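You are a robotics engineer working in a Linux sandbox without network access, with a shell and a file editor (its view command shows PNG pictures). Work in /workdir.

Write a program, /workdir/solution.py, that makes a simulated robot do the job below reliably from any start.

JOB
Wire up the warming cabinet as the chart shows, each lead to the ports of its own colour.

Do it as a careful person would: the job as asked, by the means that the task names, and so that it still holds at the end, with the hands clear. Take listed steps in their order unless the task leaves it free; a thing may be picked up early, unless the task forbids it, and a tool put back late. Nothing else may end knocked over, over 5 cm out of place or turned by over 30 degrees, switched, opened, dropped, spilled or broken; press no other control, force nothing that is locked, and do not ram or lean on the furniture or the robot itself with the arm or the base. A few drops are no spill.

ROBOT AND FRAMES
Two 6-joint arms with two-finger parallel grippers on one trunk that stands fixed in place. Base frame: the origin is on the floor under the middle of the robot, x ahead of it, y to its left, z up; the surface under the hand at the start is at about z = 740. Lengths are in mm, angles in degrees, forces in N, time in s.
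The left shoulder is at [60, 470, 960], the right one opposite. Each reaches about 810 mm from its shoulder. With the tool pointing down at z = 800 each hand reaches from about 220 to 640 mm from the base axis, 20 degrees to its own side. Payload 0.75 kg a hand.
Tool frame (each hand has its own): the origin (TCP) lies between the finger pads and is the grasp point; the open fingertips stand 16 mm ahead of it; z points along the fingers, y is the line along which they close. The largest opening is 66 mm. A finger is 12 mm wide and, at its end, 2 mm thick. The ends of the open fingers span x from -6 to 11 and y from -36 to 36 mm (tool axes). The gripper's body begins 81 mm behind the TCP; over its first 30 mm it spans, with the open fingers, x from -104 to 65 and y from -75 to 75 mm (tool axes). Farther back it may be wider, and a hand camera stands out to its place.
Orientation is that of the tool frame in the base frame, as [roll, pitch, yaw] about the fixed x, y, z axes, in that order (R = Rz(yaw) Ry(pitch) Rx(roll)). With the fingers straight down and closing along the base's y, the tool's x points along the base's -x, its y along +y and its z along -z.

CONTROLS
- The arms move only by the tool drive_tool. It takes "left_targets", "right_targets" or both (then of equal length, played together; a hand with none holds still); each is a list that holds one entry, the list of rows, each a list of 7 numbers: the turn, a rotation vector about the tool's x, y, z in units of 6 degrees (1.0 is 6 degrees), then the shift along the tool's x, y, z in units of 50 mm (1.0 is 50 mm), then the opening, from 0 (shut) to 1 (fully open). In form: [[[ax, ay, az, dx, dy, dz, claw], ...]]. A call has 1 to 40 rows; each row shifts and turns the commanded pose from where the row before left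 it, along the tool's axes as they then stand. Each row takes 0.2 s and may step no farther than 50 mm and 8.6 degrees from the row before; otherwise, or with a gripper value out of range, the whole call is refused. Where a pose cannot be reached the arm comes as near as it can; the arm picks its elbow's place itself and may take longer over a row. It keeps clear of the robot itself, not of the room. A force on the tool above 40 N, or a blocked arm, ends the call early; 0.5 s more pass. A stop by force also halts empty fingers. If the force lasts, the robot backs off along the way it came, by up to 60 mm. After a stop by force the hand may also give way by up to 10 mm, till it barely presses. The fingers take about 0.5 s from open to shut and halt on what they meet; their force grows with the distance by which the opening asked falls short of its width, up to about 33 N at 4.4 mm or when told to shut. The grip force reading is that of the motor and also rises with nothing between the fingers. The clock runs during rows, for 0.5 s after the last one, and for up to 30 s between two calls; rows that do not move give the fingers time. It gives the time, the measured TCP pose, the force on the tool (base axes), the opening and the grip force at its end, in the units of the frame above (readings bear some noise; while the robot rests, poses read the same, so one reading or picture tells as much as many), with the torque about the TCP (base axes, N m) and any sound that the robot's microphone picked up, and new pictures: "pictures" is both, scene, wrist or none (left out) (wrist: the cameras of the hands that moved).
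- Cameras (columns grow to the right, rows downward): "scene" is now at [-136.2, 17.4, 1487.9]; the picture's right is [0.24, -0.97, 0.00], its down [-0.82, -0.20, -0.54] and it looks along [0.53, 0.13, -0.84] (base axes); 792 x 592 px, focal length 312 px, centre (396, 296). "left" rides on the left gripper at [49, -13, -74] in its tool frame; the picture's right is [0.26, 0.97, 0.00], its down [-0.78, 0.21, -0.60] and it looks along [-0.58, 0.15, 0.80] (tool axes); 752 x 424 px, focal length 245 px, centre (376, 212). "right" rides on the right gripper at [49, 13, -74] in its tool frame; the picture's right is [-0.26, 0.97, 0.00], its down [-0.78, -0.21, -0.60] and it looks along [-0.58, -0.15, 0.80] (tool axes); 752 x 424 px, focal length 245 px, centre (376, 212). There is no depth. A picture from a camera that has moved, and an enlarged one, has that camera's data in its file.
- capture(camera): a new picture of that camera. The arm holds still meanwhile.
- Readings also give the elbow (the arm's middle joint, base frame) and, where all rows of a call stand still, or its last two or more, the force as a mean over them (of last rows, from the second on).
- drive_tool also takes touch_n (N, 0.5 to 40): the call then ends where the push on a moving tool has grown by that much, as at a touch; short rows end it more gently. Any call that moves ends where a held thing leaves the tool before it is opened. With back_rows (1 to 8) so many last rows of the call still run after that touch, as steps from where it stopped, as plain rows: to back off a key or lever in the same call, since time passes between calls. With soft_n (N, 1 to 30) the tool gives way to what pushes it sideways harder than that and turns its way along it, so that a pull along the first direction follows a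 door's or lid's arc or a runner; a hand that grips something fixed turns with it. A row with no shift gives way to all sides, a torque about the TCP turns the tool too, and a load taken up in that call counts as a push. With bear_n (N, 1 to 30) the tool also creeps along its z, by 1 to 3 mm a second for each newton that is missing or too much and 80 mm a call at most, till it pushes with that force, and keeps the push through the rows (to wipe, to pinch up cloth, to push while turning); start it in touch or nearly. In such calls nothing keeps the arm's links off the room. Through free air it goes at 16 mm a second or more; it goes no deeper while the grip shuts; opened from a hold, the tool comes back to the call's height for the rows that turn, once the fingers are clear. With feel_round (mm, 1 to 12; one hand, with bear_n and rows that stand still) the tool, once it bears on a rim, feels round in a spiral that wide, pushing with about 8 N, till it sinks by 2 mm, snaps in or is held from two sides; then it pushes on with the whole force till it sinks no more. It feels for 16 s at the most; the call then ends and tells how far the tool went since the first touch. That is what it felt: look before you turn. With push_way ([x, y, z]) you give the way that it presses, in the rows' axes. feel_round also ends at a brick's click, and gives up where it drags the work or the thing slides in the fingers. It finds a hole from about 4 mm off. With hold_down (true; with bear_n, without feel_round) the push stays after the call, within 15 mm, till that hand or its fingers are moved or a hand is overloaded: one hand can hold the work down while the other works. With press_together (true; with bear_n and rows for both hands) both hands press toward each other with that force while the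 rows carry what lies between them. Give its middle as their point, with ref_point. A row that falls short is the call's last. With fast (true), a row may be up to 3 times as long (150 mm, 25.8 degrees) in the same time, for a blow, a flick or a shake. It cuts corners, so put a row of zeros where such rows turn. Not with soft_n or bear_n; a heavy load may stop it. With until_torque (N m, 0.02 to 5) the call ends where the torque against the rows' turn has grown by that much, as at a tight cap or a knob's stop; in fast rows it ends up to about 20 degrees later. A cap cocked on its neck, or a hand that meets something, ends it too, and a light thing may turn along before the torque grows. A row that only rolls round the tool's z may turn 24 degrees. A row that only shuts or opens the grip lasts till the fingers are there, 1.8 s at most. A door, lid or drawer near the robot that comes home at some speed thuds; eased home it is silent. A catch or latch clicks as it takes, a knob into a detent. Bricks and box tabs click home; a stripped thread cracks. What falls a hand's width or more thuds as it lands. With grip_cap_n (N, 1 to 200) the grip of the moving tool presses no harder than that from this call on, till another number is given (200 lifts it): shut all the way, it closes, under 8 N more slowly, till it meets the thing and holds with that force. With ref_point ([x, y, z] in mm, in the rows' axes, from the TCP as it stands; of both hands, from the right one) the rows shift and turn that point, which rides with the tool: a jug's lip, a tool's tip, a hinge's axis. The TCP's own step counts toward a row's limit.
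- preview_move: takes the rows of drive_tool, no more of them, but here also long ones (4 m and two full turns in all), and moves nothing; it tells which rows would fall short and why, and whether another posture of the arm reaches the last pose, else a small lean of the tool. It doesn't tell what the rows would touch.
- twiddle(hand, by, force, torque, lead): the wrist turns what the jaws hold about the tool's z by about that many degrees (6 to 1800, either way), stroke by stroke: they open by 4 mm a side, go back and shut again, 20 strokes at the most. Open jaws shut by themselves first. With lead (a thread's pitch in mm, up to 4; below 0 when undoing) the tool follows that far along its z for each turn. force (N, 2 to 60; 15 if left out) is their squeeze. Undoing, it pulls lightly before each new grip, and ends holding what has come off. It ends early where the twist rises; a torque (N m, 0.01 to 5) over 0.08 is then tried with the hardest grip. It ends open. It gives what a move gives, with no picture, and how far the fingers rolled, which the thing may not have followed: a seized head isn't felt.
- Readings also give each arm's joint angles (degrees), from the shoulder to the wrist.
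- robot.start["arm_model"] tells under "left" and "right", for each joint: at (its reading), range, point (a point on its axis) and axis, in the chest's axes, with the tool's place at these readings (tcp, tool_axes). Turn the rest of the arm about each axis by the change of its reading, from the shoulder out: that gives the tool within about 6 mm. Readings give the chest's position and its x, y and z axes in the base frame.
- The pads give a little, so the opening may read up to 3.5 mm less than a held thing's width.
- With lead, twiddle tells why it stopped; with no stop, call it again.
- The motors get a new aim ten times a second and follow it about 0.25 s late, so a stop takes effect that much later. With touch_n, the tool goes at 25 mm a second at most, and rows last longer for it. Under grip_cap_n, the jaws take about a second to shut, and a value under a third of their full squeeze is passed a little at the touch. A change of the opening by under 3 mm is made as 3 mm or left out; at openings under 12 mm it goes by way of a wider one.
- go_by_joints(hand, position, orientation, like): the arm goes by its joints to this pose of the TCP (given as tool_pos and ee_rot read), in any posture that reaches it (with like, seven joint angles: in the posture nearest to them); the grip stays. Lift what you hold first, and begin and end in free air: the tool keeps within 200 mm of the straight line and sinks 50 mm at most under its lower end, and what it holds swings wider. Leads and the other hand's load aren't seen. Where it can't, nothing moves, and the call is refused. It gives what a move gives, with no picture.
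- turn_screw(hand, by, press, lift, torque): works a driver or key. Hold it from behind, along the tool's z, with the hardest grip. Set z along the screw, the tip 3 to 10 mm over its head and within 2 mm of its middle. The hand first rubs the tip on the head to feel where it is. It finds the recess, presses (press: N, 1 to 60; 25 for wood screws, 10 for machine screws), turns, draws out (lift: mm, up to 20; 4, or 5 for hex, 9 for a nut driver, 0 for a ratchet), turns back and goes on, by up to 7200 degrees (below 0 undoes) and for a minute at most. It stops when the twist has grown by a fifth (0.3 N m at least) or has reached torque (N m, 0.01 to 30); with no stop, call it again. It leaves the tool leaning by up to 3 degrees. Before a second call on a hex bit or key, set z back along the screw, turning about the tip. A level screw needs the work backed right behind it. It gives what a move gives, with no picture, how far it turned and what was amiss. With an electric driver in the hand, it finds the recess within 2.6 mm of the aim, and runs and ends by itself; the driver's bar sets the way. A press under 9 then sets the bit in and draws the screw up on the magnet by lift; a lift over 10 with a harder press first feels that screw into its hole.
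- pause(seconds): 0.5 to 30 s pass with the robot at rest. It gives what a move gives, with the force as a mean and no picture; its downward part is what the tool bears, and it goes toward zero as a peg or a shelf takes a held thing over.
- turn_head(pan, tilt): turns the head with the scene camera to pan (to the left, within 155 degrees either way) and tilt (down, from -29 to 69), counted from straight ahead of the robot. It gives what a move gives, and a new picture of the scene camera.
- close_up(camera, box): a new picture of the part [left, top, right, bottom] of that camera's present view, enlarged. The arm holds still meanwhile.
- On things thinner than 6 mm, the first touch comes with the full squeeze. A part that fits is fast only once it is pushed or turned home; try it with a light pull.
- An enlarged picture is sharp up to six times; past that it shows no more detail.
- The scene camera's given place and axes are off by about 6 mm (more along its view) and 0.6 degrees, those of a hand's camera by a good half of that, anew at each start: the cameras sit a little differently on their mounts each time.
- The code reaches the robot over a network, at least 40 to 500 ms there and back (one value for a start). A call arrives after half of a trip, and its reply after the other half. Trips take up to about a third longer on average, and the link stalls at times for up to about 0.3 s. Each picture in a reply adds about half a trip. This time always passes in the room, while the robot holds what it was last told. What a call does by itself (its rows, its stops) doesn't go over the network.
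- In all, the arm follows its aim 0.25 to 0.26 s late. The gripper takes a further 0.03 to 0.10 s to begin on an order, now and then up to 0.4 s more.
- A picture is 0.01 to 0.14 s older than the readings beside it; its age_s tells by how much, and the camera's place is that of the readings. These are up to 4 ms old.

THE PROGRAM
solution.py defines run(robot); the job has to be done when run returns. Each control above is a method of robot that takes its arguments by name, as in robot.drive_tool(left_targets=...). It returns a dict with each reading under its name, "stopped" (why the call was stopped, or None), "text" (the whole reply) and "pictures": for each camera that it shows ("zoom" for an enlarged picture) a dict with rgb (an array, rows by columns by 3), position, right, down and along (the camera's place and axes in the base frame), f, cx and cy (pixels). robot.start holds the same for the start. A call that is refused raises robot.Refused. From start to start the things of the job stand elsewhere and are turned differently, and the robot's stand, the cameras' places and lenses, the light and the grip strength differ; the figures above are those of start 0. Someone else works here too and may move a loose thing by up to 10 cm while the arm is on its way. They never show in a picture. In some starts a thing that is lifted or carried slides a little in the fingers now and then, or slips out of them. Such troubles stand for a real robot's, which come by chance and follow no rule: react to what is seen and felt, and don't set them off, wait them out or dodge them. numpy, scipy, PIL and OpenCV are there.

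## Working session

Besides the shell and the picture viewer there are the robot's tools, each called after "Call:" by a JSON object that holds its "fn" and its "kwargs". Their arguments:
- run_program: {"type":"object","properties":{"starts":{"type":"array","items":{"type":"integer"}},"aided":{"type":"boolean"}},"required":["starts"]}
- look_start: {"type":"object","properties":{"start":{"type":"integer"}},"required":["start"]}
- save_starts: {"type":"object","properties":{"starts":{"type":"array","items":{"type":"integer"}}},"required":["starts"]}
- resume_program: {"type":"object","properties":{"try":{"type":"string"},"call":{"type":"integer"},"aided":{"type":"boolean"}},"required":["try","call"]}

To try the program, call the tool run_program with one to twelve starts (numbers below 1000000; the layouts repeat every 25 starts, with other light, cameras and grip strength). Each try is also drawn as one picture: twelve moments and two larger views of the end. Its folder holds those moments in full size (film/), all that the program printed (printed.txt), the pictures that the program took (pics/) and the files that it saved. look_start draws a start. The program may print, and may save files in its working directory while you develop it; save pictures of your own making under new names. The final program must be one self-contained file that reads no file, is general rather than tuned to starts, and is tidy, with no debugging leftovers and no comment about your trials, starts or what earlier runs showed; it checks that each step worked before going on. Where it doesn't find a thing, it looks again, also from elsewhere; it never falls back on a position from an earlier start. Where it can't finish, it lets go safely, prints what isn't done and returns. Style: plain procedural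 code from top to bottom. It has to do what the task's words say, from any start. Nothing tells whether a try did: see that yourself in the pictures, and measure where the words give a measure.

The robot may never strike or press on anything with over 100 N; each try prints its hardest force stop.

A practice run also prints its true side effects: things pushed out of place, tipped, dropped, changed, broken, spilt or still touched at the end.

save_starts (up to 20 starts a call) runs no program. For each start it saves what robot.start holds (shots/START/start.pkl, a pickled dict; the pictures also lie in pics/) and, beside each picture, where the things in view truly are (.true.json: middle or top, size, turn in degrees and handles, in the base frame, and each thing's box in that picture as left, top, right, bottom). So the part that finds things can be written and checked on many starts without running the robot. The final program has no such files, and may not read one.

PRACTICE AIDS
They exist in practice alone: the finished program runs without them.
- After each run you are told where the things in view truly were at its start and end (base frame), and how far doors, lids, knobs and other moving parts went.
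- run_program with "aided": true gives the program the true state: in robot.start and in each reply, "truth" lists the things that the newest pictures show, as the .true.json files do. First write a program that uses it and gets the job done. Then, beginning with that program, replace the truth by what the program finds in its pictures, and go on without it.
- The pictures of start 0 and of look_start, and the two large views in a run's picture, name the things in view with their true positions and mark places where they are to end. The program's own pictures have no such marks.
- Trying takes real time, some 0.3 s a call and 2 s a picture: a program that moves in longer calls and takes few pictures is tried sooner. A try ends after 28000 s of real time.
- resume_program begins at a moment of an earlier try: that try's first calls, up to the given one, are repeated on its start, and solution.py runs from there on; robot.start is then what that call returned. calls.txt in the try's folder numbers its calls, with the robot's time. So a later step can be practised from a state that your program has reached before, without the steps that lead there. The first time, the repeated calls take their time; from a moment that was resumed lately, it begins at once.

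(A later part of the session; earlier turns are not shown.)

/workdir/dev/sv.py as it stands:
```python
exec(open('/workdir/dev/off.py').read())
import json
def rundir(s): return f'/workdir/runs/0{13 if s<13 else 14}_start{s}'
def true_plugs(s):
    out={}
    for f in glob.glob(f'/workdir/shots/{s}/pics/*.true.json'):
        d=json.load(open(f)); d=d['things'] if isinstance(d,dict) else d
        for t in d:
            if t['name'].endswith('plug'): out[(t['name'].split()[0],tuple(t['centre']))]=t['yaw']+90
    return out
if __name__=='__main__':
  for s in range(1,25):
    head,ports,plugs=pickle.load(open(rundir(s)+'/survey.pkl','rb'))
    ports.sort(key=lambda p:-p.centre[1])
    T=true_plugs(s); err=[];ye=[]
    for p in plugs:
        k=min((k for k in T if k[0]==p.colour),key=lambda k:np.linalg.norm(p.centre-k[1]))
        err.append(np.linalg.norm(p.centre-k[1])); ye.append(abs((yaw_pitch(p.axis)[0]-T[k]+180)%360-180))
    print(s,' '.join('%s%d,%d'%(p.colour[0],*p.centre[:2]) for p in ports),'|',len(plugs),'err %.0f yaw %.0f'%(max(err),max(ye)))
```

```bash
cd /workdir && sh dev/b.sh && python -c "import ast;ast.parse(open('solution.py').read())" && wc -l solution.py src/*.py && cat src/a_head.py src/b_geo.py src/c_move.py
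```

```text
  1288 solution.py
    80 src/a_head.py
   130 src/b_geo.py
   142 src/c_move.py
   213 src/d_vis.py
    60 src/e_survey.py
   133 src/f_cal.py
   130 src/g_plan.py
   227 src/h_hand.py
   122 src/i_main.py
  2525 total
"""Wire up the warming cabinet: push every plug into a port of its own colour.

The head camera finds the ports and the loose plugs. Each arm then calibrates
its camera on its own fingertips and its joints on the ports. Plug by plug, a
hand measures the plug, takes it, lines it up with its port, pushes it home
and checks that it is seated. Lengths are in mm, angles in degrees.
"""
import itertools
import math
from types import SimpleNamespace

import cv2
import numpy as np
from scipy.ndimage import gaussian_filter1d
from scipy.optimize import least_squares
from scipy.spatial.transform import Rotation

# The bench and the things on it.
BENCH_Z = 740.0
BOX_TOP = 852.0
CABINET_TOP = 878.0
LEADS_TOP = 785.0
PORT_HEIGHT = 40.0
RING_RADIUS = 13.1
PLUG_RADIUS = 7.0
PLUG_HALF = 15.0
# Round parts, as pairs of place along the axis and radius.
BARREL = [(-15.0, 6.0), (-14.0, 7.0), (14.2, 7.0), (15.0, 6.2)]
BOOT = [(-25.0, 2.75), (-15.0, 4.1)]
RING = [(0.0, RING_RADIUS)]
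HOLE_RADIUS = {"green": 2.15, "red": 3.2, "blue": 3.2, "orange": 3.2}
COLLAR_WIDTH = 0.72
PIN_LENGTH = {"green": 14.0, "red": 9.5, "blue": 9.5, "orange": 9.5}
PORT_COUNT = {"green": 1, "red": 2, "blue": 2, "orange": 2}
# Middle hue, hue tolerance and least saturation.
HUES = {"green": (135, 30, 0.36), "red": (353, 17, 0.45),
        "blue": (218, 18, 0.42), "orange": (24, 12, 0.58)}

# The robot.
JOINTS = [0, 1, 3, 4, 5, 6]
FULL_GAP = 66.0
NARROW_GAPS = [25.0, 20.0]
STIFFNESS = np.array([2.6, 4.0, 4.0, 3.0, 4.0, 3.0])  # N m a degree
PLATFORM_X = 166.0
PLATFORM_Z = 870.0
FINGERTIP = np.array([3.0, 0.0, 17.0])
# Corners of the hand with the fingers nearly shut, and with the open fingertips as well.
HAND_CORNERS = np.array([[x, side * y, z] for side in (1, -1) for x, y, z in (
    (-2, 15, 17), (-15, 34, -18), (-30, 55, -53), (-30, 78, -70), (-55, 25, -90), (-72, 25, -90), (-88, 25, -90),
    (-104, 25, -90), (25, 78, -95), (65, 25, -111))], float)
HAND_POINTS = np.vstack([HAND_CORNERS, FINGERTIP + [0, 36, 0], FINGERTIP - [0, 36, 0]])
UP = np.array([0.0, 0.0, 1.0])

# Heights over a lying plug for the hand, and depths of the pin in the port.
ARRIVE_HEIGHT = 125.0
HOVER_HEIGHT = 60.0
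CARRY_HEIGHT = 56.0
CARRY_DEPTH = -30.0
LOOK_DEPTH = -15.0
# How far each push reaches ahead, try by try, and the widest gap that a seated barrel shows.
STRIDES = [2.5, 2.5, 4.0, 4.0, 7.0, 7.0]
SEATED_GAP = 2.4
# A carrying hand that stays this far behind its aim is being held back.
SNAG = 9.0
# Ways to hold a plug: how unwelcome each is, the hand's tilt, the angle by which the closing fingers
# turn the plug on the bench, and the hand's roll round the plug at the end.
PORT_GRIPS = [(abs(tilt - 30) / 6 + abs(skew) / 5 + abs(roll) / 15, tilt, skew, roll)
              for tilt in (25, 30, 35, 40, 45) for skew in (0, 15, -15, 30, -30) for roll in (0, 15, -15, 30, -30)]
BENCH_GRIPS = [(8 + abs(tilt - 10) / 10 + abs(skew) / 5, tilt, skew, 0)
               for tilt in (-10, 0, 10, 20, 30, 40, 50) for skew in (0, 20, -20, 40, -40)]
GRIP_AHEAD = 3.0
MOST_TRIES = 8

# The map of the bench: its far left corner, its size in pixels, mm a pixel.
HEAD_AIMS = [(0, 52), (0, 60), (12, 47), (-12, 47)]
MAP_CORNER = np.array([700.0, 620.0])
MAP_SIZE = (2480, 1020)
MAP_STEP = 0.5


# ---------------------------------------------------------------- geometry

def unit(v):
    return v / np.linalg.norm(v)


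def turn(vector):
    """Rotation matrix of a rotation vector in degrees."""
    return cv2.Rodrigues(np.radians(np.asarray(vector, float)))[0]


def turn_vector(matrix):
    return Rotation.from_matrix(matrix).as_rotvec(degrees=True)


def heading(yaw, pitch=0.0):
    yaw, pitch = math.radians(yaw), math.radians(pitch)
    return np.array([math.cos(yaw) * math.cos(pitch), math.sin(yaw) * math.cos(pitch), math.sin(pitch)])


def yaw_pitch(axis):
    return [math.degrees(math.atan2(axis[1], axis[0])),
            math.degrees(math.atan2(axis[2], math.hypot(axis[0], axis[1])))]


def angle_between(a, b):
    return math.degrees(math.atan2(np.linalg.norm(np.cross(a, b)), a @ b))


def axis_frame(axis):
    """Frame with x along the axis and y level."""
    side = unit(np.cross(UP, axis))
    return np.column_stack([axis, side, np.cross(axis, side)])


def hand_axes(yaw, tilt):
    """Tool axes with the fingers tilted from straight down toward the heading yaw."""
    return turn([0, 0, yaw]) @ turn([0, 180 - tilt, 0])


def span(reach, step):
    return step * np.arange(-round(reach / step), round(reach / step) + 1)


def robust_fit(residuals, guess, scales):
    """Least squares that heeds outliers less and less."""
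    for scale in scales:
        guess = least_squares(residuals, guess, loss="cauchy", f_scale=scale, max_nfev=25).x
    return guess


# -------------------------------------------------------------- kinematics

def make_arm(start, name):
    """What is known of one arm: its chain, its camera, its errors and its state."""
    model = start["arm_model"][name]
    chest, chest_axes = np.array(start["chest position"]), np.array(start["chest axes"]).T
    arm = SimpleNamespace(
        name=name, side=1 if name == "left" else -1,
        zero=np.array(model["at"])[JOINTS], limits=np.array(model["range"])[JOINTS],
        points=np.array(model["point"])[JOINTS] @ chest_axes.T + chest,
        axes=[unit(chest_axes @ model["axis"][j]) for j in JOINTS],
        tcp=chest_axes @ model["tcp"] + chest,
        tool=Rotation.from_matrix(chest_axes @ np.array(model["tool_axes"]).T).as_matrix(),
        offset=np.zeros(6), sightings=[], ports={}, opening=1.0, face=400.0,
        lag={1: np.array([0.1, -0.3, 0.15, 0.3, 0.3, 0.1]), -1: np.array([-0.2, -2.0, -0.6, -0.4, -0.5, -0.15])})
    take_readings(arm, start)
    arm.aim = arm.q
    camera = as_view(start["pictures"][name])
    position, axes, _ = chain(arm, arm.q)
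    arm.camera = SimpleNamespace(position=axes.T @ (camera.position - position), axes=axes.T @ camera.axes,
                                 f=camera.f, centre=camera.centre)
    arm.given_camera = arm.camera
    return arm


def chain(arm, q):
    """Tool position, tool axes and Jacobian (per degree) for these joint angles."""
    axes, shift, hinges, pivots = np.eye(3), np.zeros(3), [], []
    for axis, point, angle in zip(arm.axes, arm.points, q - arm.zero):
        hinges.append(axes @ axis)
        pivots.append(axes @ point + shift)
        axes = axes @ turn(axis * angle)
        shift = pivots[-1] - axes @ point
    position = axes @ arm.tcp + shift
    hinges = np.array(hinges)
    return position, axes @ arm.tool, np.vstack([np.radians(np.cross(hinges, position - pivots)).T, hinges.T])


def tool_pose(arm, q=None):
    """Where the tool truly is at these joint readings (the present ones if left out)."""
    return chain(arm, (arm.q if q is None else q) + arm.offset)[:2]


def solve_chain(arm, position, axes, q):
    """Joint angles near q that give the pose, and how far they miss it."""
    for _ in range(40):
        at, at_axes, jacobian = chain(arm, q)
        miss = np.r_[position - at, turn_vector(axes @ at_axes.T)]
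        if np.abs(miss).max() < 1e-3:
            break
        step = np.linalg.solve(jacobian.T @ jacobian + 1e-5 * np.eye(6), jacobian.T @ miss)
        q = q + step * min(1.0, 15.0 / np.abs(step).max())
    return q, np.abs(miss).max()


def joints_for(arm, position, axes, near):
    """Joint readings near the given ones that truly put the tool there, or None."""
    q, miss = solve_chain(arm, position, axes, near + arm.offset)
    q = (q - arm.offset + 180) % 360 - 180
    inside = np.all(q > arm.limits[:, 0] + 4) and np.all(q < arm.limits[:, 1] - 4)
    return q if miss < 0.05 and inside and q[2] > 15 else None


def postures_for(arm, position, axes):
    """The postures, with the wrist bent either way, that put the tool there."""
    wrist = position - 200 * axes[:, 2] - arm.points[1]
    bearing = -arm.side * math.degrees(math.atan2(wrist[1], wrist[0]))
    for roll in (0, 90, -90):
        q = joints_for(arm, position, axes, np.array([bearing, 20.0, 100.0, roll, 40.0, bearing - roll]))
        if q is not None:
            flipped = joints_for(arm, position, axes, q * [1, 1, 1, 1, -1, 1] + [0, 0, 0, 180, 0, 180])
            return [q] if flipped is None else [q, flipped]
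    return []


def nearest_posture(arm, position, axes):
    return min(postures_for(arm, position, axes), key=lambda q: np.abs(q - arm.q).sum(), default=None)


# ------------------------------------------------------------------ motion

def take_readings(arm, reply):
    position = np.array(reply[arm.name + "_tool_pos"], float)
    axes = Rotation.from_euler("xyz", reply[arm.name + "_ee_rot"], degrees=True).as_matrix()
    arm.q = refine_joints(arm, np.array(reply[arm.name + "_joint angles"])[JOINTS], position, axes)
    arm.gap = reply[arm.name + "_finger_gap"]
    arm.force = np.array(reply[arm.name + "_wrist_force"], float)
    arm.reply = reply


def refine_joints(arm, q, position, axes):
    """Sharpen coarse joint readings with the finer reading of the tool's pose."""
    at, at_axes, jacobian = chain(arm, q)
    weights = np.array([1, 1, 1, 3, 3, 3])
    jacobian = jacobian * weights[:, None]
    miss = np.r_[position - at, turn_vector(axes @ at_axes.T)] * weights
    return q + np.linalg.solve(jacobian.T @ jacobian + 0.02 * np.eye(6), jacobian.T @ miss)


def room_around(arm, q):
    """How far the hand stays from the boxes, the chart behind them and the leads before them."""
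    position, axes = tool_pose(arm, q)
    x, _, z = (position + HAND_POINTS @ axes.T).T
    return min(np.maximum(arm.face - x, z - CABINET_TOP).min(), arm.face + 110 - x.max(), z.min() - LEADS_TOP)


def room_along(arm, way):
    return min(room_around(arm, q) for start, end in zip(way, way[1:]) for q in np.linspace(start, end, 13))


def swing(robot, arm, q):
    """Turn all joints together to these readings."""
    aim = q + np.where(q > arm.q, arm.lag[1], arm.lag[-1])
    position, axes, _ = chain(arm, aim)
    try:
        reply = robot.go_by_joints(
            hand=arm.name, position=position.tolist(), like=np.insert(aim, 2, 0.0).tolist(),
            orientation=Rotation.from_matrix(axes).as_euler("xyz", degrees=True).tolist())
    except robot.Refused:
        return False
    take_readings(arm, reply)
    arm.aim = arm.q if reply["stopped"] else aim
    return not reply["stopped"]


def go_to_posture(robot, arm, q):
    """Go through free air by the joints, with the shoulder raised on the way where the hand would sweep too low."""
    if q is None:
        return False
    lifts = np.outer([8, 16, 24, 32], [0, -1, 0, 0, 0, 0])
    ways = [[arm.q, q]] + [[arm.q, arm.q + lift, q + lift, q] for lift in lifts]
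    enough = min(22.0, room_around(arm, arm.q) - 5, room_around(arm, q) - 5)
    way = max(ways, key=lambda way: min(room_along(arm, way), enough))
    trace("   #lift", len(way), room_along(arm, way), enough) if room_along(arm, way) < enough - 3 else None
    return room_along(arm, way) > enough - 10 and all(swing(robot, arm, posture) for posture in way[1:])


def drive(robot, arm, aims, rest=1):
    """Play a list of joint aims as rows, then rest for some rows."""
    position, axes, _ = chain(arm, arm.aim)
    rows = []
    for aim in aims:
        new_position, new_axes, _ = chain(arm, aim)
        rows.append([*(turn_vector(axes.T @ new_axes) / 6), *(axes.T @ (new_position - position) / 50), arm.opening])
        position, axes = new_position, new_axes
    rows += [[0, 0, 0, 0, 0, 0, arm.opening]] * rest
    try:
        reply = robot.drive_tool(**{arm.name + "_targets": [np.array(rows, float).tolist()]})
    except robot.Refused:
        return False
    take_readings(arm, reply)
    arm.aim = arm.q if reply["stopped"] else [arm.aim, *aims][-1]
    return not reply["stopped"]


def set_gap(robot, arm, gap):
    arm.opening = gap / FULL_GAP
    return drive(robot, arm, [], rest=2)


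def relax(robot, arm):
    """Take back any push: aim each joint at the middle of the play that its friction leaves."""
    aim = arm.q + (arm.lag[1] + arm.lag[-1]) / 2
    return drive(robot, arm, [arm.aim + share * (aim - arm.aim) for share in (0.34, 0.67, 1.0)])


def line_of_joints(arm, q, position, axes, step):
    """Joint readings along the straight way from q to a pose, or None."""
    start, start_axes = tool_pose(arm, q)
    twist = turn_vector(axes @ start_axes.T)
    count = min(38, math.ceil(max(np.linalg.norm(position - start) / step, np.linalg.norm(twist) / 4, 1)))
    path = [q]
    for share in np.arange(1, count + 1) / count:
        path.append(joints_for(arm, start + share * (position - start), turn(share * twist) @ start_axes, path[-1]))
        if path[-1] is None or np.abs(path[-1] - path[-2]).max() > 90:
            return None
    return path[1:]


def stroke(robot, arm, position, axes, step=10.0, learn=0.4):
    """Move in a straight line, aiming past each joint's goal by the lag that its friction causes."""
    path = line_of_joints(arm, arm.q, position, axes, step)
    if path is None:
        return False
    travel = path[-1] - arm.q
    moving = np.abs(travel) > [0.02, 0.02, 0.02, 0.08, 0.05, 0.15]
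    lag = np.where(moving, np.where(travel > 0, arm.lag[1], arm.lag[-1]), arm.aim - path[-1])
    if not drive(robot, arm, [q + lag for q in path]):
        return False
    for way in (1, -1):
        arm.lag[way] += (moving & (travel * way > 0)) * learn * np.clip(path[-1] - arm.q, -1, 1)
    return True


def misses_by(arm, position, axes, point):
    """The way from where a point of the tool is to where this pose would have it."""
    at, at_axes = tool_pose(arm)
    return position + axes @ point - at - at_axes @ point


def settle(robot, arm, position, axes, point, tolerance):
    """Move to a pose and correct it, a few times at most, till that point of the tool is within the tolerance."""
    for _ in range(4):
        moved = stroke(robot, arm, position, axes)
        trace("settle", misses_by(arm, position, axes, point))
        if not moved or np.all(np.abs(misses_by(arm, position, axes, point)) < tolerance):
            return


def park(robot, arm):
    """Take a hand up and to its side, out of the head camera's view of the bench."""
    position, axes = tool_pose(arm)
    place = np.array([320.0, 470.0 * arm.side, 1050.0])
    if position[2] < 870:
        for x in (max(position[0] - 45, min(position[0], 310.0)), position[0]):
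            if stroke(robot, arm, np.array([x, position[1], 890.0]), axes, 20.0):
                break
    if np.linalg.norm(position - place) > 30:
        go_to_posture(robot, arm, nearest_posture(arm, place, hand_axes(0, 0)))
```

```bash
cd /workdir && cat src/g_plan.py src/h_hand.py
```

```text
# ---------------------------------------------------------------- planning

def grasp_pose(centre, axis, tilt):
    """Tool pose with the fingertips on both sides of a plug's barrel, just clear of a bench under it."""
    axes = hand_axes(yaw_pitch(axis)[0], tilt)
    tip_over_bench = 0.8 + 5 * abs(math.sin(math.radians(tilt)))
    grip = FINGERTIP - [0, 0, (PLUG_RADIUS - tip_over_bench) / math.cos(math.radians(tilt))]
    return centre + GRIP_AHEAD * axis - axes @ grip, axes


def stand_off(position, axes):
    """The pose in which the fingers are just clear of a plug that they held."""
    return position + 30 * UP - 20 * axes[:, 2], axes


def in_tool(colour, centre, axis, position, axes):
    """A plug's centre, axis and tip in the axes of the tool that holds it."""
    centre, axis = axes.T @ (centre - position), axes.T @ axis
    return SimpleNamespace(colour=colour, centre=centre, axis=axis,
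                           tip=centre + (PLUG_HALF + PIN_LENGTH[colour]) * axis)


def holding_pose(held, target, depth, rise=0.0):
    """Tool pose that lays the held plug along the target's axis, with its tip that deep past the target."""
    across = unit(np.array([0.0, 1.0, 0.0]) - held.axis[1] * held.axis)
    frame = np.column_stack([held.axis, across, np.cross(held.axis, across)])
    axes = turn(target.roll * target.axis) @ axis_frame(target.axis) @ frame.T
    return target.centre + depth * target.axis + rise * UP - axes @ held.tip, axes


def way_to_port(held, target):
    return [holding_pose(held, target, CARRY_DEPTH, CARRY_HEIGHT + PLUG_RADIUS - PORT_HEIGHT),
            holding_pose(held, target, CARRY_DEPTH), holding_pose(held, target, PIN_LENGTH[held.colour])]


def way_to_bench(held, target):
    return [holding_pose(held, target, 0.0, CARRY_HEIGHT), holding_pose(held, target, 0.0, 2.5)]


def clear_of_boxes(arm, ports, poses):
    """The row of boxes ends a little past the outer ports; the taller cabinet begins right of the green one."""
    places = [port_pose(arm, ports, index)[0] for index in range(len(ports))]
    green = next(place for place, port in zip(places, ports) if port.colour == "green")
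    x, y, z = np.vstack([position + HAND_CORNERS @ axes.T for position, axes in poses]).T
    beside = (y > places[0][1] + 78) | (y < places[-1][1] - 55)
    return np.all((x < arm.face - 3) | beside | (z > np.where(y < green[1] - 70, CABINET_TOP, BOX_TOP)))


def strain(arm, q, poses):
    """How awkward the straight ways from q through the poses are; infinite where the arm can't follow."""
    path = [q]
    for pose in poses:
        line = line_of_joints(arm, path[-1], *pose, 30.0)
        if line is None:
            return math.inf
        path += line
        position, axes, _ = chain(arm, path[-1])
        corners = position + HAND_CORNERS @ axes.T
        if np.any((corners[:, 0] < PLATFORM_X) & (corners[:, 2] < PLATFORM_Z)):
            return math.inf
    wrist, elbow = np.abs(np.array(path)[:, [4, 2]]).min(0)
    return math.inf if wrist < 6 else max(0.0, 20 - wrist) ** 2 / 25 + max(0.0, 80 - elbow) / 12


def turned_in_grip(plug, skew):
    """A lying plug as it ends up when fingers that stand askew close on it."""
    axis = turn(skew * UP) @ plug.axis
    return SimpleNamespace(colour=plug.colour, centre=plug.centre + GRIP_AHEAD * (plug.axis - axis), axis=axis)


def as_seen_by(arm, ports, plug):
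    return SimpleNamespace(colour=plug.colour, centre=from_head(arm, ports, plug.centre), axis=plug.axis)


def plan_job(arms, ports, plug, index):
    """The easiest way to take a plug to its port, or else to lay it where it is easier to take; None if there is none.

    Grips like those that were tried for this port before count as harder."""
    options = [(effort + sum(3 * (arm is tried.arm and abs(tilt - tried.tilt) <= 5 and skew == tried.skew)
                             + (way is tried.way) for tried in ports[index].tries if tried), arm, way, tilt, skew, roll)
               for way, grips in ((way_to_port, PORT_GRIPS), (way_to_bench, BENCH_GRIPS))
               for effort, tilt, skew, roll in grips for arm in arms]
    best = None
    for effort, arm, way, tilt, skew, roll in sorted(options, key=lambda option: option[0]):
        if best and effort >= best.cost:
            break
        centre, axis = port_pose(arm, ports, index)
        if way is way_to_bench:
            centre = centre - 45 * axis - (PORT_HEIGHT - PLUG_RADIUS) * UP
        target = SimpleNamespace(centre=centre, axis=axis, roll=roll)
        lying = turned_in_grip(as_seen_by(arm, ports, plug), skew)
        position, axes = grasp_pose(lying.centre, lying.axis, tilt)
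        poses = [(position + height * UP, axes) for height in (0.0, CARRY_HEIGHT)]
        poses += way(in_tool(lying.colour, lying.centre, lying.axis, position, axes), target)
        if not clear_of_boxes(arm, ports, poses):
            continue
        for q in postures_for(arm, position + ARRIVE_HEIGHT * UP, axes):
            cost = effort + strain(arm, q, poses) + np.abs(q[[3, 5]]).max() / 200
            if cost < (best.cost if best else math.inf):
                best = SimpleNamespace(cost=cost, arm=arm, q=q, way=way, tilt=tilt, skew=skew, target=target)
    return best


def pair_up(ports, plugs):
    """Loose plugs with the empty ports of their colour, matched so that no lead crosses itself."""
    pairs = []
    for colour in HUES:
        empty = [index for index, port in enumerate(ports) if port.colour == colour and not port.filled]
        loose = sorted((plug for plug in plugs if plug.colour == colour), key=lambda plug: -plug.centre[1])
        if len(loose) == len(empty):
            pairs += zip(loose, empty)
        elif empty:
            pairs += [(plug, min(empty, key=lambda index: np.linalg.norm(ports[index].centre - plug.centre)))
                      for plug in loose]
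    return [(plug, index) for plug, index in pairs if len(ports[index].tries) < MOST_TRIES]


def awkwardness(ports, plugs, plug, index):
    """Low for a plug that lies free, and whose lead will neither sweep over another plug nor come to hang by one."""
    port = ports[index]
    other_end = [other.centre[1] for other in ports if other.colour == port.colour and other is not port]
    side = 1 if other_end and other_end[0] > port.centre[1] else -1
    back = np.linspace(30, 200, 18)
    lead = port.centre[:2] + np.column_stack([-back, side * 130 * (back / 200) ** 4])
    others = [other.centre[:2] for other in plugs if other is not plug]
    covers = sum(max(0.0, 1 - np.linalg.norm(lead - other, axis=1).min() / 45) for other in others)
    sweeps = sum((other[1] - plug.centre[1]) * (other[1] - port.centre[1]) < 0 for other in others)
    return 3 * covers + sweeps + 8 * plug.clutter + (port.centre[0] - plug.centre[0]) / 200 + 2 * len(port.tries)


# --------------------------------------------------------- handling a plug

def measure_lying_plug(robot, arm, plug):
    """The plug that lies near the expected place, as the hand camera measures it, or None."""
    view = hand_view(robot, arm, plug.centre, 2.8)
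    for middle, pixels in blobs_near(view, plug.colour, plug.centre, (90, 900), 35.0):
        pixels = clear_of_fingers(arm, view, pixels)
        if len(pixels) < 30:
            continue
        guess = at_height(view, ray(view, middle), plug.centre[2])
        centre, axis, _ = fit_round_body(view, pixels, [BARREL, BOOT], guess, plug.axis, [0.01, 0.01, 3.0, 0.2, 2.0])
        centre, axis, agreeing = match_parts(view, find_edges(view), [BARREL, BOOT], centre, axis,
                                             [span(5, 0.6), span(1.6, 0.4), span(4, 0.5), span(5, 2.5), span(12, 4)],
                                             [0.02] * 5)
        trace("lying", centre, yaw_pitch(axis), agreeing, "expected", plug.centre)
        if agreeing > 110 and -5 < centre[2] - plug.centre[2] < 10 and angle_between(axis, plug.axis) < 30:
            return SimpleNamespace(colour=plug.colour, centre=centre, axis=axis)
    return None


def holds_plug(arm):
    return arm.opening == 0 and 10.5 < arm.gap < 14.5


def grasp(robot, arm, plug, tilt):
    """Come down on a plug and close the fingers. Gives its place in the tool, or None."""
    position, axes = grasp_pose(plug.centre, plug.axis, tilt)
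    for height, tolerance in ((18.0, np.array([2.0, 2.0, 5.0])), (0.0, np.array([2.0, 2.0, 1.3]))):
        settle(robot, arm, position + height * UP, axes, FINGERTIP, tolerance)
        if np.any(np.abs(misses_by(arm, position + height * UP, axes, FINGERTIP)) > tolerance + 1.5):
            return None
    set_gap(robot, arm, 0.0)
    trace("grasp", arm.gap, arm.force)
    if not holds_plug(arm):
        return None
    held = in_tool(plug.colour, plug.centre, plug.axis, *tool_pose(arm))
    return in_tool(plug.colour, held.centre * [1, 0, 1], unit(held.axis * [1, 0, 1]), np.zeros(3), np.eye(3))


def look_at_held(robot, arm, held, target=None):
    """Measure how the plug sits in the fingers; None if it isn't there. Also measures a target port ahead."""
    if not holds_plug(arm):
        return None
    position, axes = tool_pose(arm)
    view = hand_view(robot, arm, position + axes @ (held.centre + 14 * held.axis), 3.0)
    edges = find_edges(view)
    centre, axis, agreeing = match_parts(
        view, edges, [BARREL, BOOT], view.tool + view.tool_axes @ held.centre, view.tool_axes @ held.axis,
        [span(8, 1), span(0.3, 0.3), span(5, 0.4), span(2, 2), span(24, 2)], [0.02] * 5)
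    trace("held", view.tool_axes.T @ (centre - view.tool), yaw_pitch(-view.tool_axes.T @ axis), agreeing)
    if agreeing < 95:
        return None
    if target:
        hole = HOLE_RADIUS[held.colour]
        at, _, agreeing = match_parts(view, edges, [RING, [(0.0, hole)], [(0.0, hole + COLLAR_WIDTH)]], target.centre,
                                      target.axis, [span(6, 1), span(6, 0.3), span(6, 0.3), [0], [0]], [0.05] * 3 + [3, 3])
        trace("port", at, at - target.centre, agreeing)
        if agreeing > 90:
            target.centre = at
    return in_tool(held.colour, centre, axis, view.tool, view.tool_axes)


def fit_to_plug_in(held):
    """The barrel has to stand out ahead of the fingers, and the hand has to lean back from the port."""
    stands_out = (held.centre - FINGERTIP) @ held.axis + PLUG_HALF
    return stands_out > 5.5 and 20 < -yaw_pitch(-held.axis)[1] < 52


def carry(robot, arm, position, axes):
    """Move a held plug in short stages; False where it slips out or something holds its lead back."""
    start, start_axes = tool_pose(arm)
    twist = turn_vector(axes @ start_axes.T)
    count = math.ceil(max(np.linalg.norm(position - start) / 20, np.linalg.norm(twist) / 12, 1))
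    for share in np.arange(1, count + 1) / count:
        pose = start + share * (position - start), turn(share * twist) @ start_axes
        if not stroke(robot, arm, *pose, 7.0, 0.2) or not holds_plug(arm):
            return False
        trace("carry", misses_by(arm, *pose, FINGERTIP), arm.force)
        if np.linalg.norm(misses_by(arm, *pose, FINGERTIP)) > SNAG:
            return False
    return True


def let_go(robot, arm):
    """Open the fingers without a push left in the arm, and lift them clear."""
    relax(robot, arm)
    set_gap(robot, arm, NARROW_GAPS[0])
    stroke(robot, arm, *stand_off(*tool_pose(arm)), 8.0)


def put_down(robot, arm, plug_height):
    """Draw back from the boxes, lower whatever the fingers still hold to just over the bench and let go."""
    relax(robot, arm)
    position, axes = tool_pose(arm)
    position[0] = min(position[0], arm.face - 75)
    if arm.gap > 1.5:
        stroke(robot, arm, position, axes, 5.0, 0.0)
    position[2] = plug_height + 1 - (axes @ FINGERTIP)[2]
    if arm.gap > 1.5:
        stroke(robot, arm, position, axes, 5.0, 0.0)
    let_go(robot, arm)


def take_plug(robot, plan, plug, gap):
    """Measure a plug from above, take it and lift it. Gives its place in the tool, or None."""
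    arm, turned = plan.arm, turned_in_grip(plug, plan.skew)
    position, axes = grasp_pose(turned.centre, turned.axis, plan.tilt)
    hover = HOVER_HEIGHT - 1.5 * max(0.0, plan.tilt - 30)
    if not (set_gap(robot, arm, gap + abs(plan.skew) / 4) and go_to_posture(robot, arm, plan.q)
            and stroke(robot, arm, position + hover * UP, axes, 15.0)):
        return None
    plug = measure_lying_plug(robot, arm, plug)
    if not plug:
        return None
    held = grasp(robot, arm, turned_in_grip(plug, plan.skew), plan.tilt)
    if not held:
        let_go(robot, arm)
        return None
    position, axes = tool_pose(arm)
    held = carry(robot, arm, position + CARRY_HEIGHT * UP, axes) and look_at_held(robot, arm, held)
    if not held:
        put_down(robot, arm, plug.centre[2])
    return held


# ------------------------------------------------------------- plugging in

def tip_in_port(arm, held, target):
    """The pin's tip from the port's mouth: its depth, and how far it is off to the left and upward."""
    position, axes = tool_pose(arm)
    return axis_frame(target.axis).T @ (position + axes @ held.tip - target.centre)


def line_up(robot, arm, held, target):
    """Bring the pin just before the hole, moving forward only so that the joints' friction stays the same."""
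    for tolerance in (1.1, 1.1, 1.3, 1.5):
        for depth in (-9.0, -5.0, -1.5):
            if not stroke(robot, arm, *holding_pose(held, target, depth), 2.0, 0.3) or not holds_plug(arm):
                return False
            trace("line", depth, tip_in_port(arm, held, target))
        if np.linalg.norm(tip_in_port(arm, held, target)[1:]) < tolerance:
            return True
        stroke(robot, arm, *holding_pose(held, target, -14.0), 4.0, 0.3)
    return False


def push_home(robot, arm, held, target, stride):
    """Push in strides till the plug is heard to snap in. The aim leans against the way that the soft arm gives.

    While the pin is still outside the hole, the strides stay short and the push light."""
    aimed, push = tip_in_port(arm, held, target)[0], 0.0
    for _ in range(24):
        depth = tip_in_port(arm, held, target)[0]
        ahead = depth + (stride if depth > 3.0 else 2.5)
        here, there = (joints_for(arm, *holding_pose(held, target, at), arm.q) for at in (aimed, ahead))
        if here is None or there is None or push > (5.0 if depth < 1.3 else 30.0):
            return False
        more = max(aimed - depth, -push)
        _, axes, jacobian = chain(arm, arm.q + arm.offset)
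        lever = np.cross(axes @ held.tip, target.axis)
        torques = (np.degrees(jacobian[:3].T @ target.axis) + jacobian[3:].T @ lever) / 1000
        step = there - here + more * torques / STIFFNESS
        aimed, push = ahead, push + more
        moved = drive(robot, arm, [arm.aim + share * step for share in (0.5, 1.0)])
        trace("push", push, tip_in_port(arm, held, target), arm.force, arm.gap)
        if "snap" in arm.reply["text"] or "click" in arm.reply["text"]:
            return True
        if not moved or not holds_plug(arm) or depth > PIN_LENGTH[held.colour] + 3:
            return False
    return False


def plug_in(robot, arm, held, target):
    """Take the held plug to its port and push it home. False where the fingers have to put it down again."""
    if not fit_to_plug_in(held) or not all(carry(robot, arm, *pose) for pose in way_to_port(held, target)[:2]):
        return False
    for stride in STRIDES:
        settle(robot, arm, *holding_pose(held, target, LOOK_DEPTH), held.tip, 2.5)
        held = look_at_held(robot, arm, held, target)
        if not held or not fit_to_plug_in(held):
            return False
        if line_up(robot, arm, held, target):
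            if push_home(robot, arm, held, target, stride):
                return True
            relax(robot, arm)
        stroke(robot, arm, *holding_pose(held, target, LOOK_DEPTH - 8), 3.0, 0.0)
    return False


def measure_seat(robot, arm, colour, target):
    """How far the barrel of the plug in a port stands off the port's face, or None if no plug is seen there."""
    distance = np.linalg.norm(target.centre - tool_pose(arm)[0]) + 75
    view = hand_view(robot, arm, target.centre - 12 * target.axis, np.clip(distance / 40, 3.0, 6.0))
    edges = find_edges(view)
    ring, _, ring_agreeing = match_parts(view, edges, [RING], target.centre, target.axis,
                                         [[0], span(8, 0.3), span(10, 0.3), [0], [0]], [3, 0.05, 0.05, 3, 3])
    middle, _, agreeing = match_parts(view, edges, [BARREL, BOOT], ring - (PLUG_HALF + 4) * target.axis, target.axis,
                                      [span(6, 0.3), span(0.9, 0.3), span(0.6, 0.3), span(4, 2), span(4, 2)],
                                      [0.02, 1, 1, 0.3, 0.3])
    column, row = np.clip(project(view, middle)[0].astype(int), 0, np.array(view.rgb.shape[1::-1]) - 1)
    coloured = colour_masks(as_hsv(view.rgb))[colour][max(row - 20, 0):row + 20, max(column - 20, 0):column + 20]
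    sight = np.column_stack([-target.axis, view.position - middle])
    gap = np.linalg.lstsq(sight, view.position - ring, rcond=None)[0][0] - PLUG_HALF
    trace("seat", ring - target.centre, ring_agreeing, gap, agreeing, coloured.mean())
    if ring_agreeing < 60 or agreeing < 90 or coloured.mean() < 0.3:
        return None
    target.centre = ring
    return gap


def push_again(robot, arm, colour, target):
    """Take hold of a plug that stands part way out of its port and push it home."""
    position, axes = stand_off(*grasp_pose(target.centre - PLUG_HALF * target.axis, target.axis, 35))
    postures = [q for q in postures_for(arm, position + 80 * UP, axes)
                if strain(arm, q, [(position - 30 * UP, axes)]) < math.inf]
    if not (postures and set_gap(robot, arm, NARROW_GAPS[0]) and go_to_posture(robot, arm, postures[0])
            and stroke(robot, arm, position, axes, 15.0)):
        return
    gap = measure_seat(robot, arm, colour, target)
    if gap is not None and gap > SEATED_GAP:
        plug = SimpleNamespace(colour=colour, centre=target.centre - (PLUG_HALF + gap) * target.axis, axis=target.axis)
        held = grasp(robot, arm, plug, 35)
        if held:
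            push_home(robot, arm, held, target, STRIDES[-1])
        let_go(robot, arm)
```

```bash
cd /workdir && cat src/i_main.py dev/trace.py dev/dry.py dev/sum.py
```

```text
# ----------------------------------------------------------------- the job

def find_ports(robot):
    """Aim the head till it shows all ports. Gives its view and the ports from left to right, or None for these."""
    for pan, tilt in HEAD_AIMS:
        head = as_view(robot.turn_head(pan=pan, tilt=tilt)["pictures"]["scene"])
        ports = survey(head_views(robot, head))[0]
        if all(sum(port.colour == colour for port in ports) == count for colour, count in PORT_COUNT.items()):
            return head, ports
    return head, None


def on_bench(ports, plugs):
    face = np.median([port.centre[0] for port in ports])
    return [plug for plug in plugs if plug.centre[0] < face - 8]


def search_with_hands(robot, arms, ports):
    """Look over the bench with the hand cameras till one shows a plug for an empty port."""
    middle = np.mean([port.centre for port in ports], axis=0) - [110.0, 0.0, PORT_HEIGHT]
    for arm in arms:
        for y in (0.0, 140.0, 280.0, 420.0):
            point = middle + [0.0, y * arm.side, 0.0]
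            if look_at(robot, arm, point, 0, -15, 270.0):
                plugs = survey([hand_view(robot, arm, point, 1.6)])[1]
                for plug in plugs:
                    plug.centre = 2 * plug.centre - from_head(arm, ports, plug.centre)
                if pair_up(ports, on_bench(ports, plugs)):
                    park(robot, arm)
                    return on_bench(ports, plugs)
        park(robot, arm)
    return []


def find_loose_plugs(robot, head, arms, ports):
    """The plugs on the bench. A port that shows its hole counts as empty again."""
    empty, plugs = survey(head_views(robot, head))
    for port in ports:
        if any(np.linalg.norm(port.centre - other.centre) < 10 for other in empty):
            port.filled = False
    plugs = on_bench(ports, plugs)
    if pair_up(ports, plugs) or all(port.filled or len(port.tries) >= MOST_TRIES for port in ports):
        return plugs
    return search_with_hands(robot, arms, ports)


def move_plug(robot, arms, ports, plug, index):
    """One try at taking a plug to its port."""
    port = ports[index]
    gap = NARROW_GAPS[(len(port.tries) + (plug.clutter > 0.1)) % len(NARROW_GAPS)]
    plan = plan_job(arms, ports, plug, index)
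    if plan and index not in plan.arm.ports:
        measure_port(robot, plan.arm, ports, index)
        park(robot, plan.arm)
        plan = plan_job([plan.arm], ports, plug, index)
    port.tries.append(plan)
    if not plan:
        trace("NOPLAN", port.colour, index, plug)
        return
    trace("PLAN", port.colour, index, plan.arm.name, plan.tilt, plan.skew, plan.target.roll, plan.cost, plan.q, plan.way.__name__, "call", robot.n[0])
    arm, plug = plan.arm, as_seen_by(plan.arm, ports, plug)
    held = take_plug(robot, plan, plug, gap)
    if held and plan.way is way_to_port and plug_in(robot, arm, held, plan.target):
        port.filled = True
        let_go(robot, arm)
    elif held and plan.way is way_to_bench and all(carry(robot, arm, *pose) for pose in way_to_bench(held, plan.target)):
        let_go(robot, arm)
    elif held:
        put_down(robot, arm, plug.centre[2])
    trace("RESULT", port.colour, index, port.filled)
    park(robot, arm)


def inspect_ports(robot, arms, ports):
    """Look at every port from near by, and push home a plug that stands out. Gives the ports seen to be right."""
    seated = []
    for arm in arms:
        for index, port in enumerate(ports):
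            if arm is not max(arms, key=lambda other: (index in other.ports, other.side * port.centre[1])):
                continue
            centre, axis = port_pose(arm, ports, index)
            target, gap = SimpleNamespace(centre=centre, axis=axis, roll=0), None
            for yaw, tilt in ((0, 5), (-25, 5), (20, 15)):
                if gap is None and look_at(robot, arm, centre, yaw * arm.side, tilt, 225.0):
                    gap = measure_seat(robot, arm, port.colour, target)
            port.filled = port.filled or gap is not None
            if gap is not None and gap > SEATED_GAP:
                push_again(robot, arm, port.colour, target)
                park(robot, arm)
            elif gap is not None:
                seated.append(port)
        park(robot, arm)
    return seated


def run(robot):
    arms = []
    for name in ("left", "right"):
        arm = make_arm(robot.start, name)
        if calibrate_camera(robot, arm):
            arms.append(arm)
        park(robot, arm)
    head, ports = find_ports(robot)
    if not ports:
        print("Not done: the ports were not found, so no lead is plugged in.")
        return
    arms = [arm for arm in arms if calibrate_joints(robot, arm, ports)]
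    for _ in range(3):
        while True:
            plugs = find_loose_plugs(robot, head, arms, ports)
            pairs = pair_up(ports, plugs)
            if not pairs:
                break
            move_plug(robot, arms, ports, *min(pairs, key=lambda pair: awkwardness(ports, plugs, *pair)))
        seated = inspect_ports(robot, arms, ports)
        if len(seated) == len(ports):
            break
    missing = [port.colour for port in ports if not any(port is other for other in seated)]
    if missing:
        print("Not done: no plug was seen to be home in these ports: " + ", ".join(missing))
    else:
        print("All plugs are home in the ports of their colour.")
import pickle
np.set_printoptions(precision=2, suppress=True, linewidth=220)
def _fmt(a):
    if isinstance(a, (float, np.floating)): return '%.2f' % a
    if isinstance(a, (list, tuple)) and a and isinstance(a[0], (float, np.floating)): return str(np.array(a))
    return str(a).replace('array', '').replace('\n', ' ')
def trace(*a):
    with open('trace.txt', 'a') as f: f.write(' '.join(_fmt(x) for x in a) + '\n')
class Spy:
    def __init__(s, robot): s.__dict__['r'] = robot; s.__dict__['n'] = [0]
    def __getattr__(s, k):
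        v = getattr(s.r, k)
        if k in ('start', 'Refused'): return v
        def call(**kw):
            try: out = v(**kw)
            except s.r.Refused as e:
                trace('   #%d' % s.n[0], k, 'REFUSED', str(e)[:300]); raise
            s.n[0] += 1
            extra = [l for l in out['text'].split('\n') if not l.startswith(('t:', 'left_', 'right_', 'chest', 'head pan', 'left joints', 'right joints')) and 'times; it has' not in l and not l.startswith('stops so far')]
            if extra or out['stopped']: trace('   #%d' % s.n[0], k, out.get('t'), extra, [out.get(h + w) for h in ('left', 'right') for w in ('_tool_pos', '_joint angles', '_wrist_force')] if out['stopped'] else '')
            return out
        return call
_hv = hand_view
_views = [0]
def hand_view(robot, arm, point, times):
    v = _hv(robot, arm, point, times); _views[0] += 1
    cv2.imwrite('v%03d.png' % _views[0], v.rgb[:, :, ::-1])
    d = {k: x for k, x in vars(v).items() if k != 'rgb'}; d.update(gap=arm.gap, point=point, hand=arm.name)
    pickle.dump(d, open('v%03d.pkl' % _views[0], 'wb'))
    trace('view', _views[0], 'call', robot.n[0])
    return v
_drive = drive
_log = []
def drive(robot, arm, aims, rest=1, **options):
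    q0, a0 = arm.q, arm.aim
    ok = _drive(robot, arm, aims, rest, **options)
    _log.append(dict(n=robot.n[0], hand=arm.name, q0=q0, a0=a0, q=arm.q, aim=arm.aim, F=arm.force, T=np.array(arm.reply[arm.name + '_wrist_torque']), J=chain(arm, arm.q)[2], rows=len(aims), opt=options, gap=arm.gap))
    pickle.dump(_log, open('drives.pkl', 'wb'))
    return ok
_lj = line_of_joints
_st = stroke
def stroke(robot, arm, position, axes, step=10.0, learn=0.4):
    if _lj(arm, arm.q, position, axes, step) is None: trace('   #%d' % robot.n[0], 'NO IK', arm.q, position)
    return _st(robot, arm, position, axes, step, learn)
_mb = map_bench
_maps = [0]
def map_bench(views):
    b = _mb(views); _maps[0] += 1; cv2.imwrite('map%02d.jpg' % _maps[0], b[:, :, ::-1]); return b
_run = run
def run(robot):
    _run(Spy(robot))
exec(open("/workdir/dev/sv.py").read().split("if __name__")[0])
log=[]
def trace(*a):
    if a[0].startswith('   #'): log.append(a[0].strip()+str(np.round(a[1:])))
def swing(robot,arm,q): arm.q=arm.aim=q; return True
def drive(robot,arm,aims,rest=1):
    if len(aims): arm.q=arm.aim=aims[-1]
    return True
def hand_view(*a): log.append('v'); return None
def sight_ports(*a): return [1]
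def fit_joint_offsets(arm,ports):
    arm.ports={i:np.append(p.centre,0) for i,p in enumerate(ports)}; arm.face=np.median([p.centre[0] for p in ports])
def measure_seat(*a): log.append('s'); return 0.5
for s in range(1,25):
    start=pickle.load(open(f'/workdir/shots/{s}/start.pkl','rb'))
    head,ports,plugs=pickle.load(open(rundir(s)+'/survey.pkl','rb')); ports.sort(key=lambda p:-p.centre[1])
    for p in ports: p.filled=False; p.tries=0
    arms=[make_arm(start,n) for n in ('left','right')]
    log.clear()
    for arm in arms:
        ok=go_to_posture(None,arm,nearest_posture(arm,np.array([320.,220*arm.side,930]),hand_axes(0,-10))); log.append('c' if ok else 'C!'); park(None,arm)
    for arm in arms: calibrate_joints(None,arm,ports); log.append('|')
    plugs=on_bench(ports,plugs)
    for plug,i in pair_up(ports,plugs):
        plan=plan_job(arms,ports,plug,i)
        log.append('NOPLAN' if not plan else ('%s%.0f%s'%(plan.arm.name[0],plan.cost,'B' if plan.way is way_to_bench else '')+('' if go_to_posture(None,plan.arm,plan.q) else '!!')))
        if plan: park(None,plan.arm)
    n=len(inspect_ports(None,arms,ports))
    print(s,' '.join(log).replace('v ','v').replace('s ','s'),n)
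import sys,glob,re,numpy as np
def nums(l): return [float(x) for x in re.findall(r'-?\d+\.?\d*',l)]
mode=sys.argv[1]
for pat in sys.argv[2:]:
  for run in sorted(glob.glob(f'/workdir/runs/{pat}*'),key=lambda r:(r.split('/')[-1][:3],int(r.split('start')[1]))):
    try: L=open(run+'/trace.txt').read().split('\n')
    except: continue
    idx=[i for i,l in enumerate(L) if l.startswith('PLAN')]+[len(L)]
    out=[]
    for a,b in zip(idx,idx[1:]):
        B=L[a:b]; h=B[0].split()
        P=[nums(l) for l in B if l.startswith('push')]
        snap=any('snap' in l for l in B)
        nl=sum(l.startswith('line -1.5') for l in B); nh=sum(l.startswith('port') for l in B)
        res=[l for l in B if l.startswith('RESULT')]
        if mode=='push':
            if P: print(run[-10:],h[1],h[3],' '.join('%.1f/%.0f/%.0f'%(p[1],p[0],np.linalg.norm(p[4:7])) for p in P[-5:]),snap)
        else:
            ok=res and res[0].endswith('True')
            if not ok or nh>1 or nl>3: out.append('%s%s@%s(%s t%s %s looks%d lines%d)'%(h[1],h[2],h[-1],h[3][0],h[4],'ok' if ok else 'bench' if 'bench' in B[0] else 'FAIL',nh,nl))
    if mode!='push':
        ex=[l.strip()[:28] for l in L if l.startswith('   #') and 'snap' not in l]
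        print(run.split('/')[-1],len(idx)-1,'plans;',' '.join(out[:8]),ex[:5] if ex else '')
```

```bash
cd /workdir && sed -i 's/p.tries=0/p.tries=[]/' dev/dry.py && time python dev/dry.py 2>&1 | tail -30
```

```text
1 c c vvvvvv| vvvvvv| l2 l6 l3 l0 r0 l0 r0 sssssss 7
2 c c vvvvvv| vvvvvv| r1 l1 l0 l1 r3 l0 r0 sssssss 7
3 c c vvvvvv| vvvvvv| l2 l8B l0 l1 r1 l0 r1 sssssss 7
4 c c vvvvvv| vvvvvv| r2 l0 l0 r2 r4 l1 r0 sssssss 7
5 c c vvvvvv| vvvvvv| l2 l3 l0 l1 r0 l0 r0 sssssss 7
6 c c vvvvvv| vvvvvv| r0 l3 l2 r1 r2 r2 r3 sssssss 7
7 c c vvvvvv| vvvvvv| l2 l1 l0 l1 r0 l0 r0 sssssss 7
8 c c vvvvvv| vvvvvv| l3 l3 l0 l2 r1 l1 r2 sssssss 7
9 c c vvvvvv| vvvvvv| l2 l3 l0 l1 r0 l0 r3 sssssss 7
10 c c vvvvvv| vvvvvv| r1 l4 l0 l1 r1 l0 r0 sssssss 7
11 c c vvvvvv| vvvvvv| r1 l0 l0 l1 r1 l0 r0 sssssss 7
12 c c vvvvvv| vvvvvv| r1 l8B l1 l3 r1 l2 r6 sssssss 7
13 c c vvvvvv| vvvvvv| r1 l8B l1 l3 r1 l2 r1 sssssss 7
14 c c vvvvvv| vvvvvv| r0 l8B l0 r2 r1 l1 r2 sssssss 7
15 c c vvvvvv| vvvvvv| l2 l1 l0 l1 r0 l0 r0 sssssss 7
16 c c vvvvvv| vvvvvv| l1 l5 l0 l0 r1 l0 r0 sssssss 7
17 c c vvvvvv| vvvvvv| r0 l0 l1 r1 r1 r1 r3 sssssss 7
18 c c vvvvvv| vvvvvv| r2 l1 l0 l1 r1 l0 r0 sssssss 7
19 c c vvvvvv| vvvvvv| r0 l1 l1 r0 r12B r1 r6 sssssss 7
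20 c c vvvvvv| vvvvvv| r0 l4 l1 l3 r1 l2 r1 sssssss 7
21 c c vvvvvv| vvvvvv| r3 l5 l1 l2 r1 l1 r0 sssssss 7
22 c c vvvvvv| vvvvvv| r2 l2 l0 l2 r1 l1 r4 sssssss 7
23 c c vvvvvv| vvvvvv| r0 l0 l1 r0 r2 r0 r5 sssssss 7
24 c c vvvvvv| vvvvvv| r0 l1 l1 r2 r1 l2 r1 sssssss 7
real	1m4.953s
user	1m3.337s
sys	0m0.192s
```

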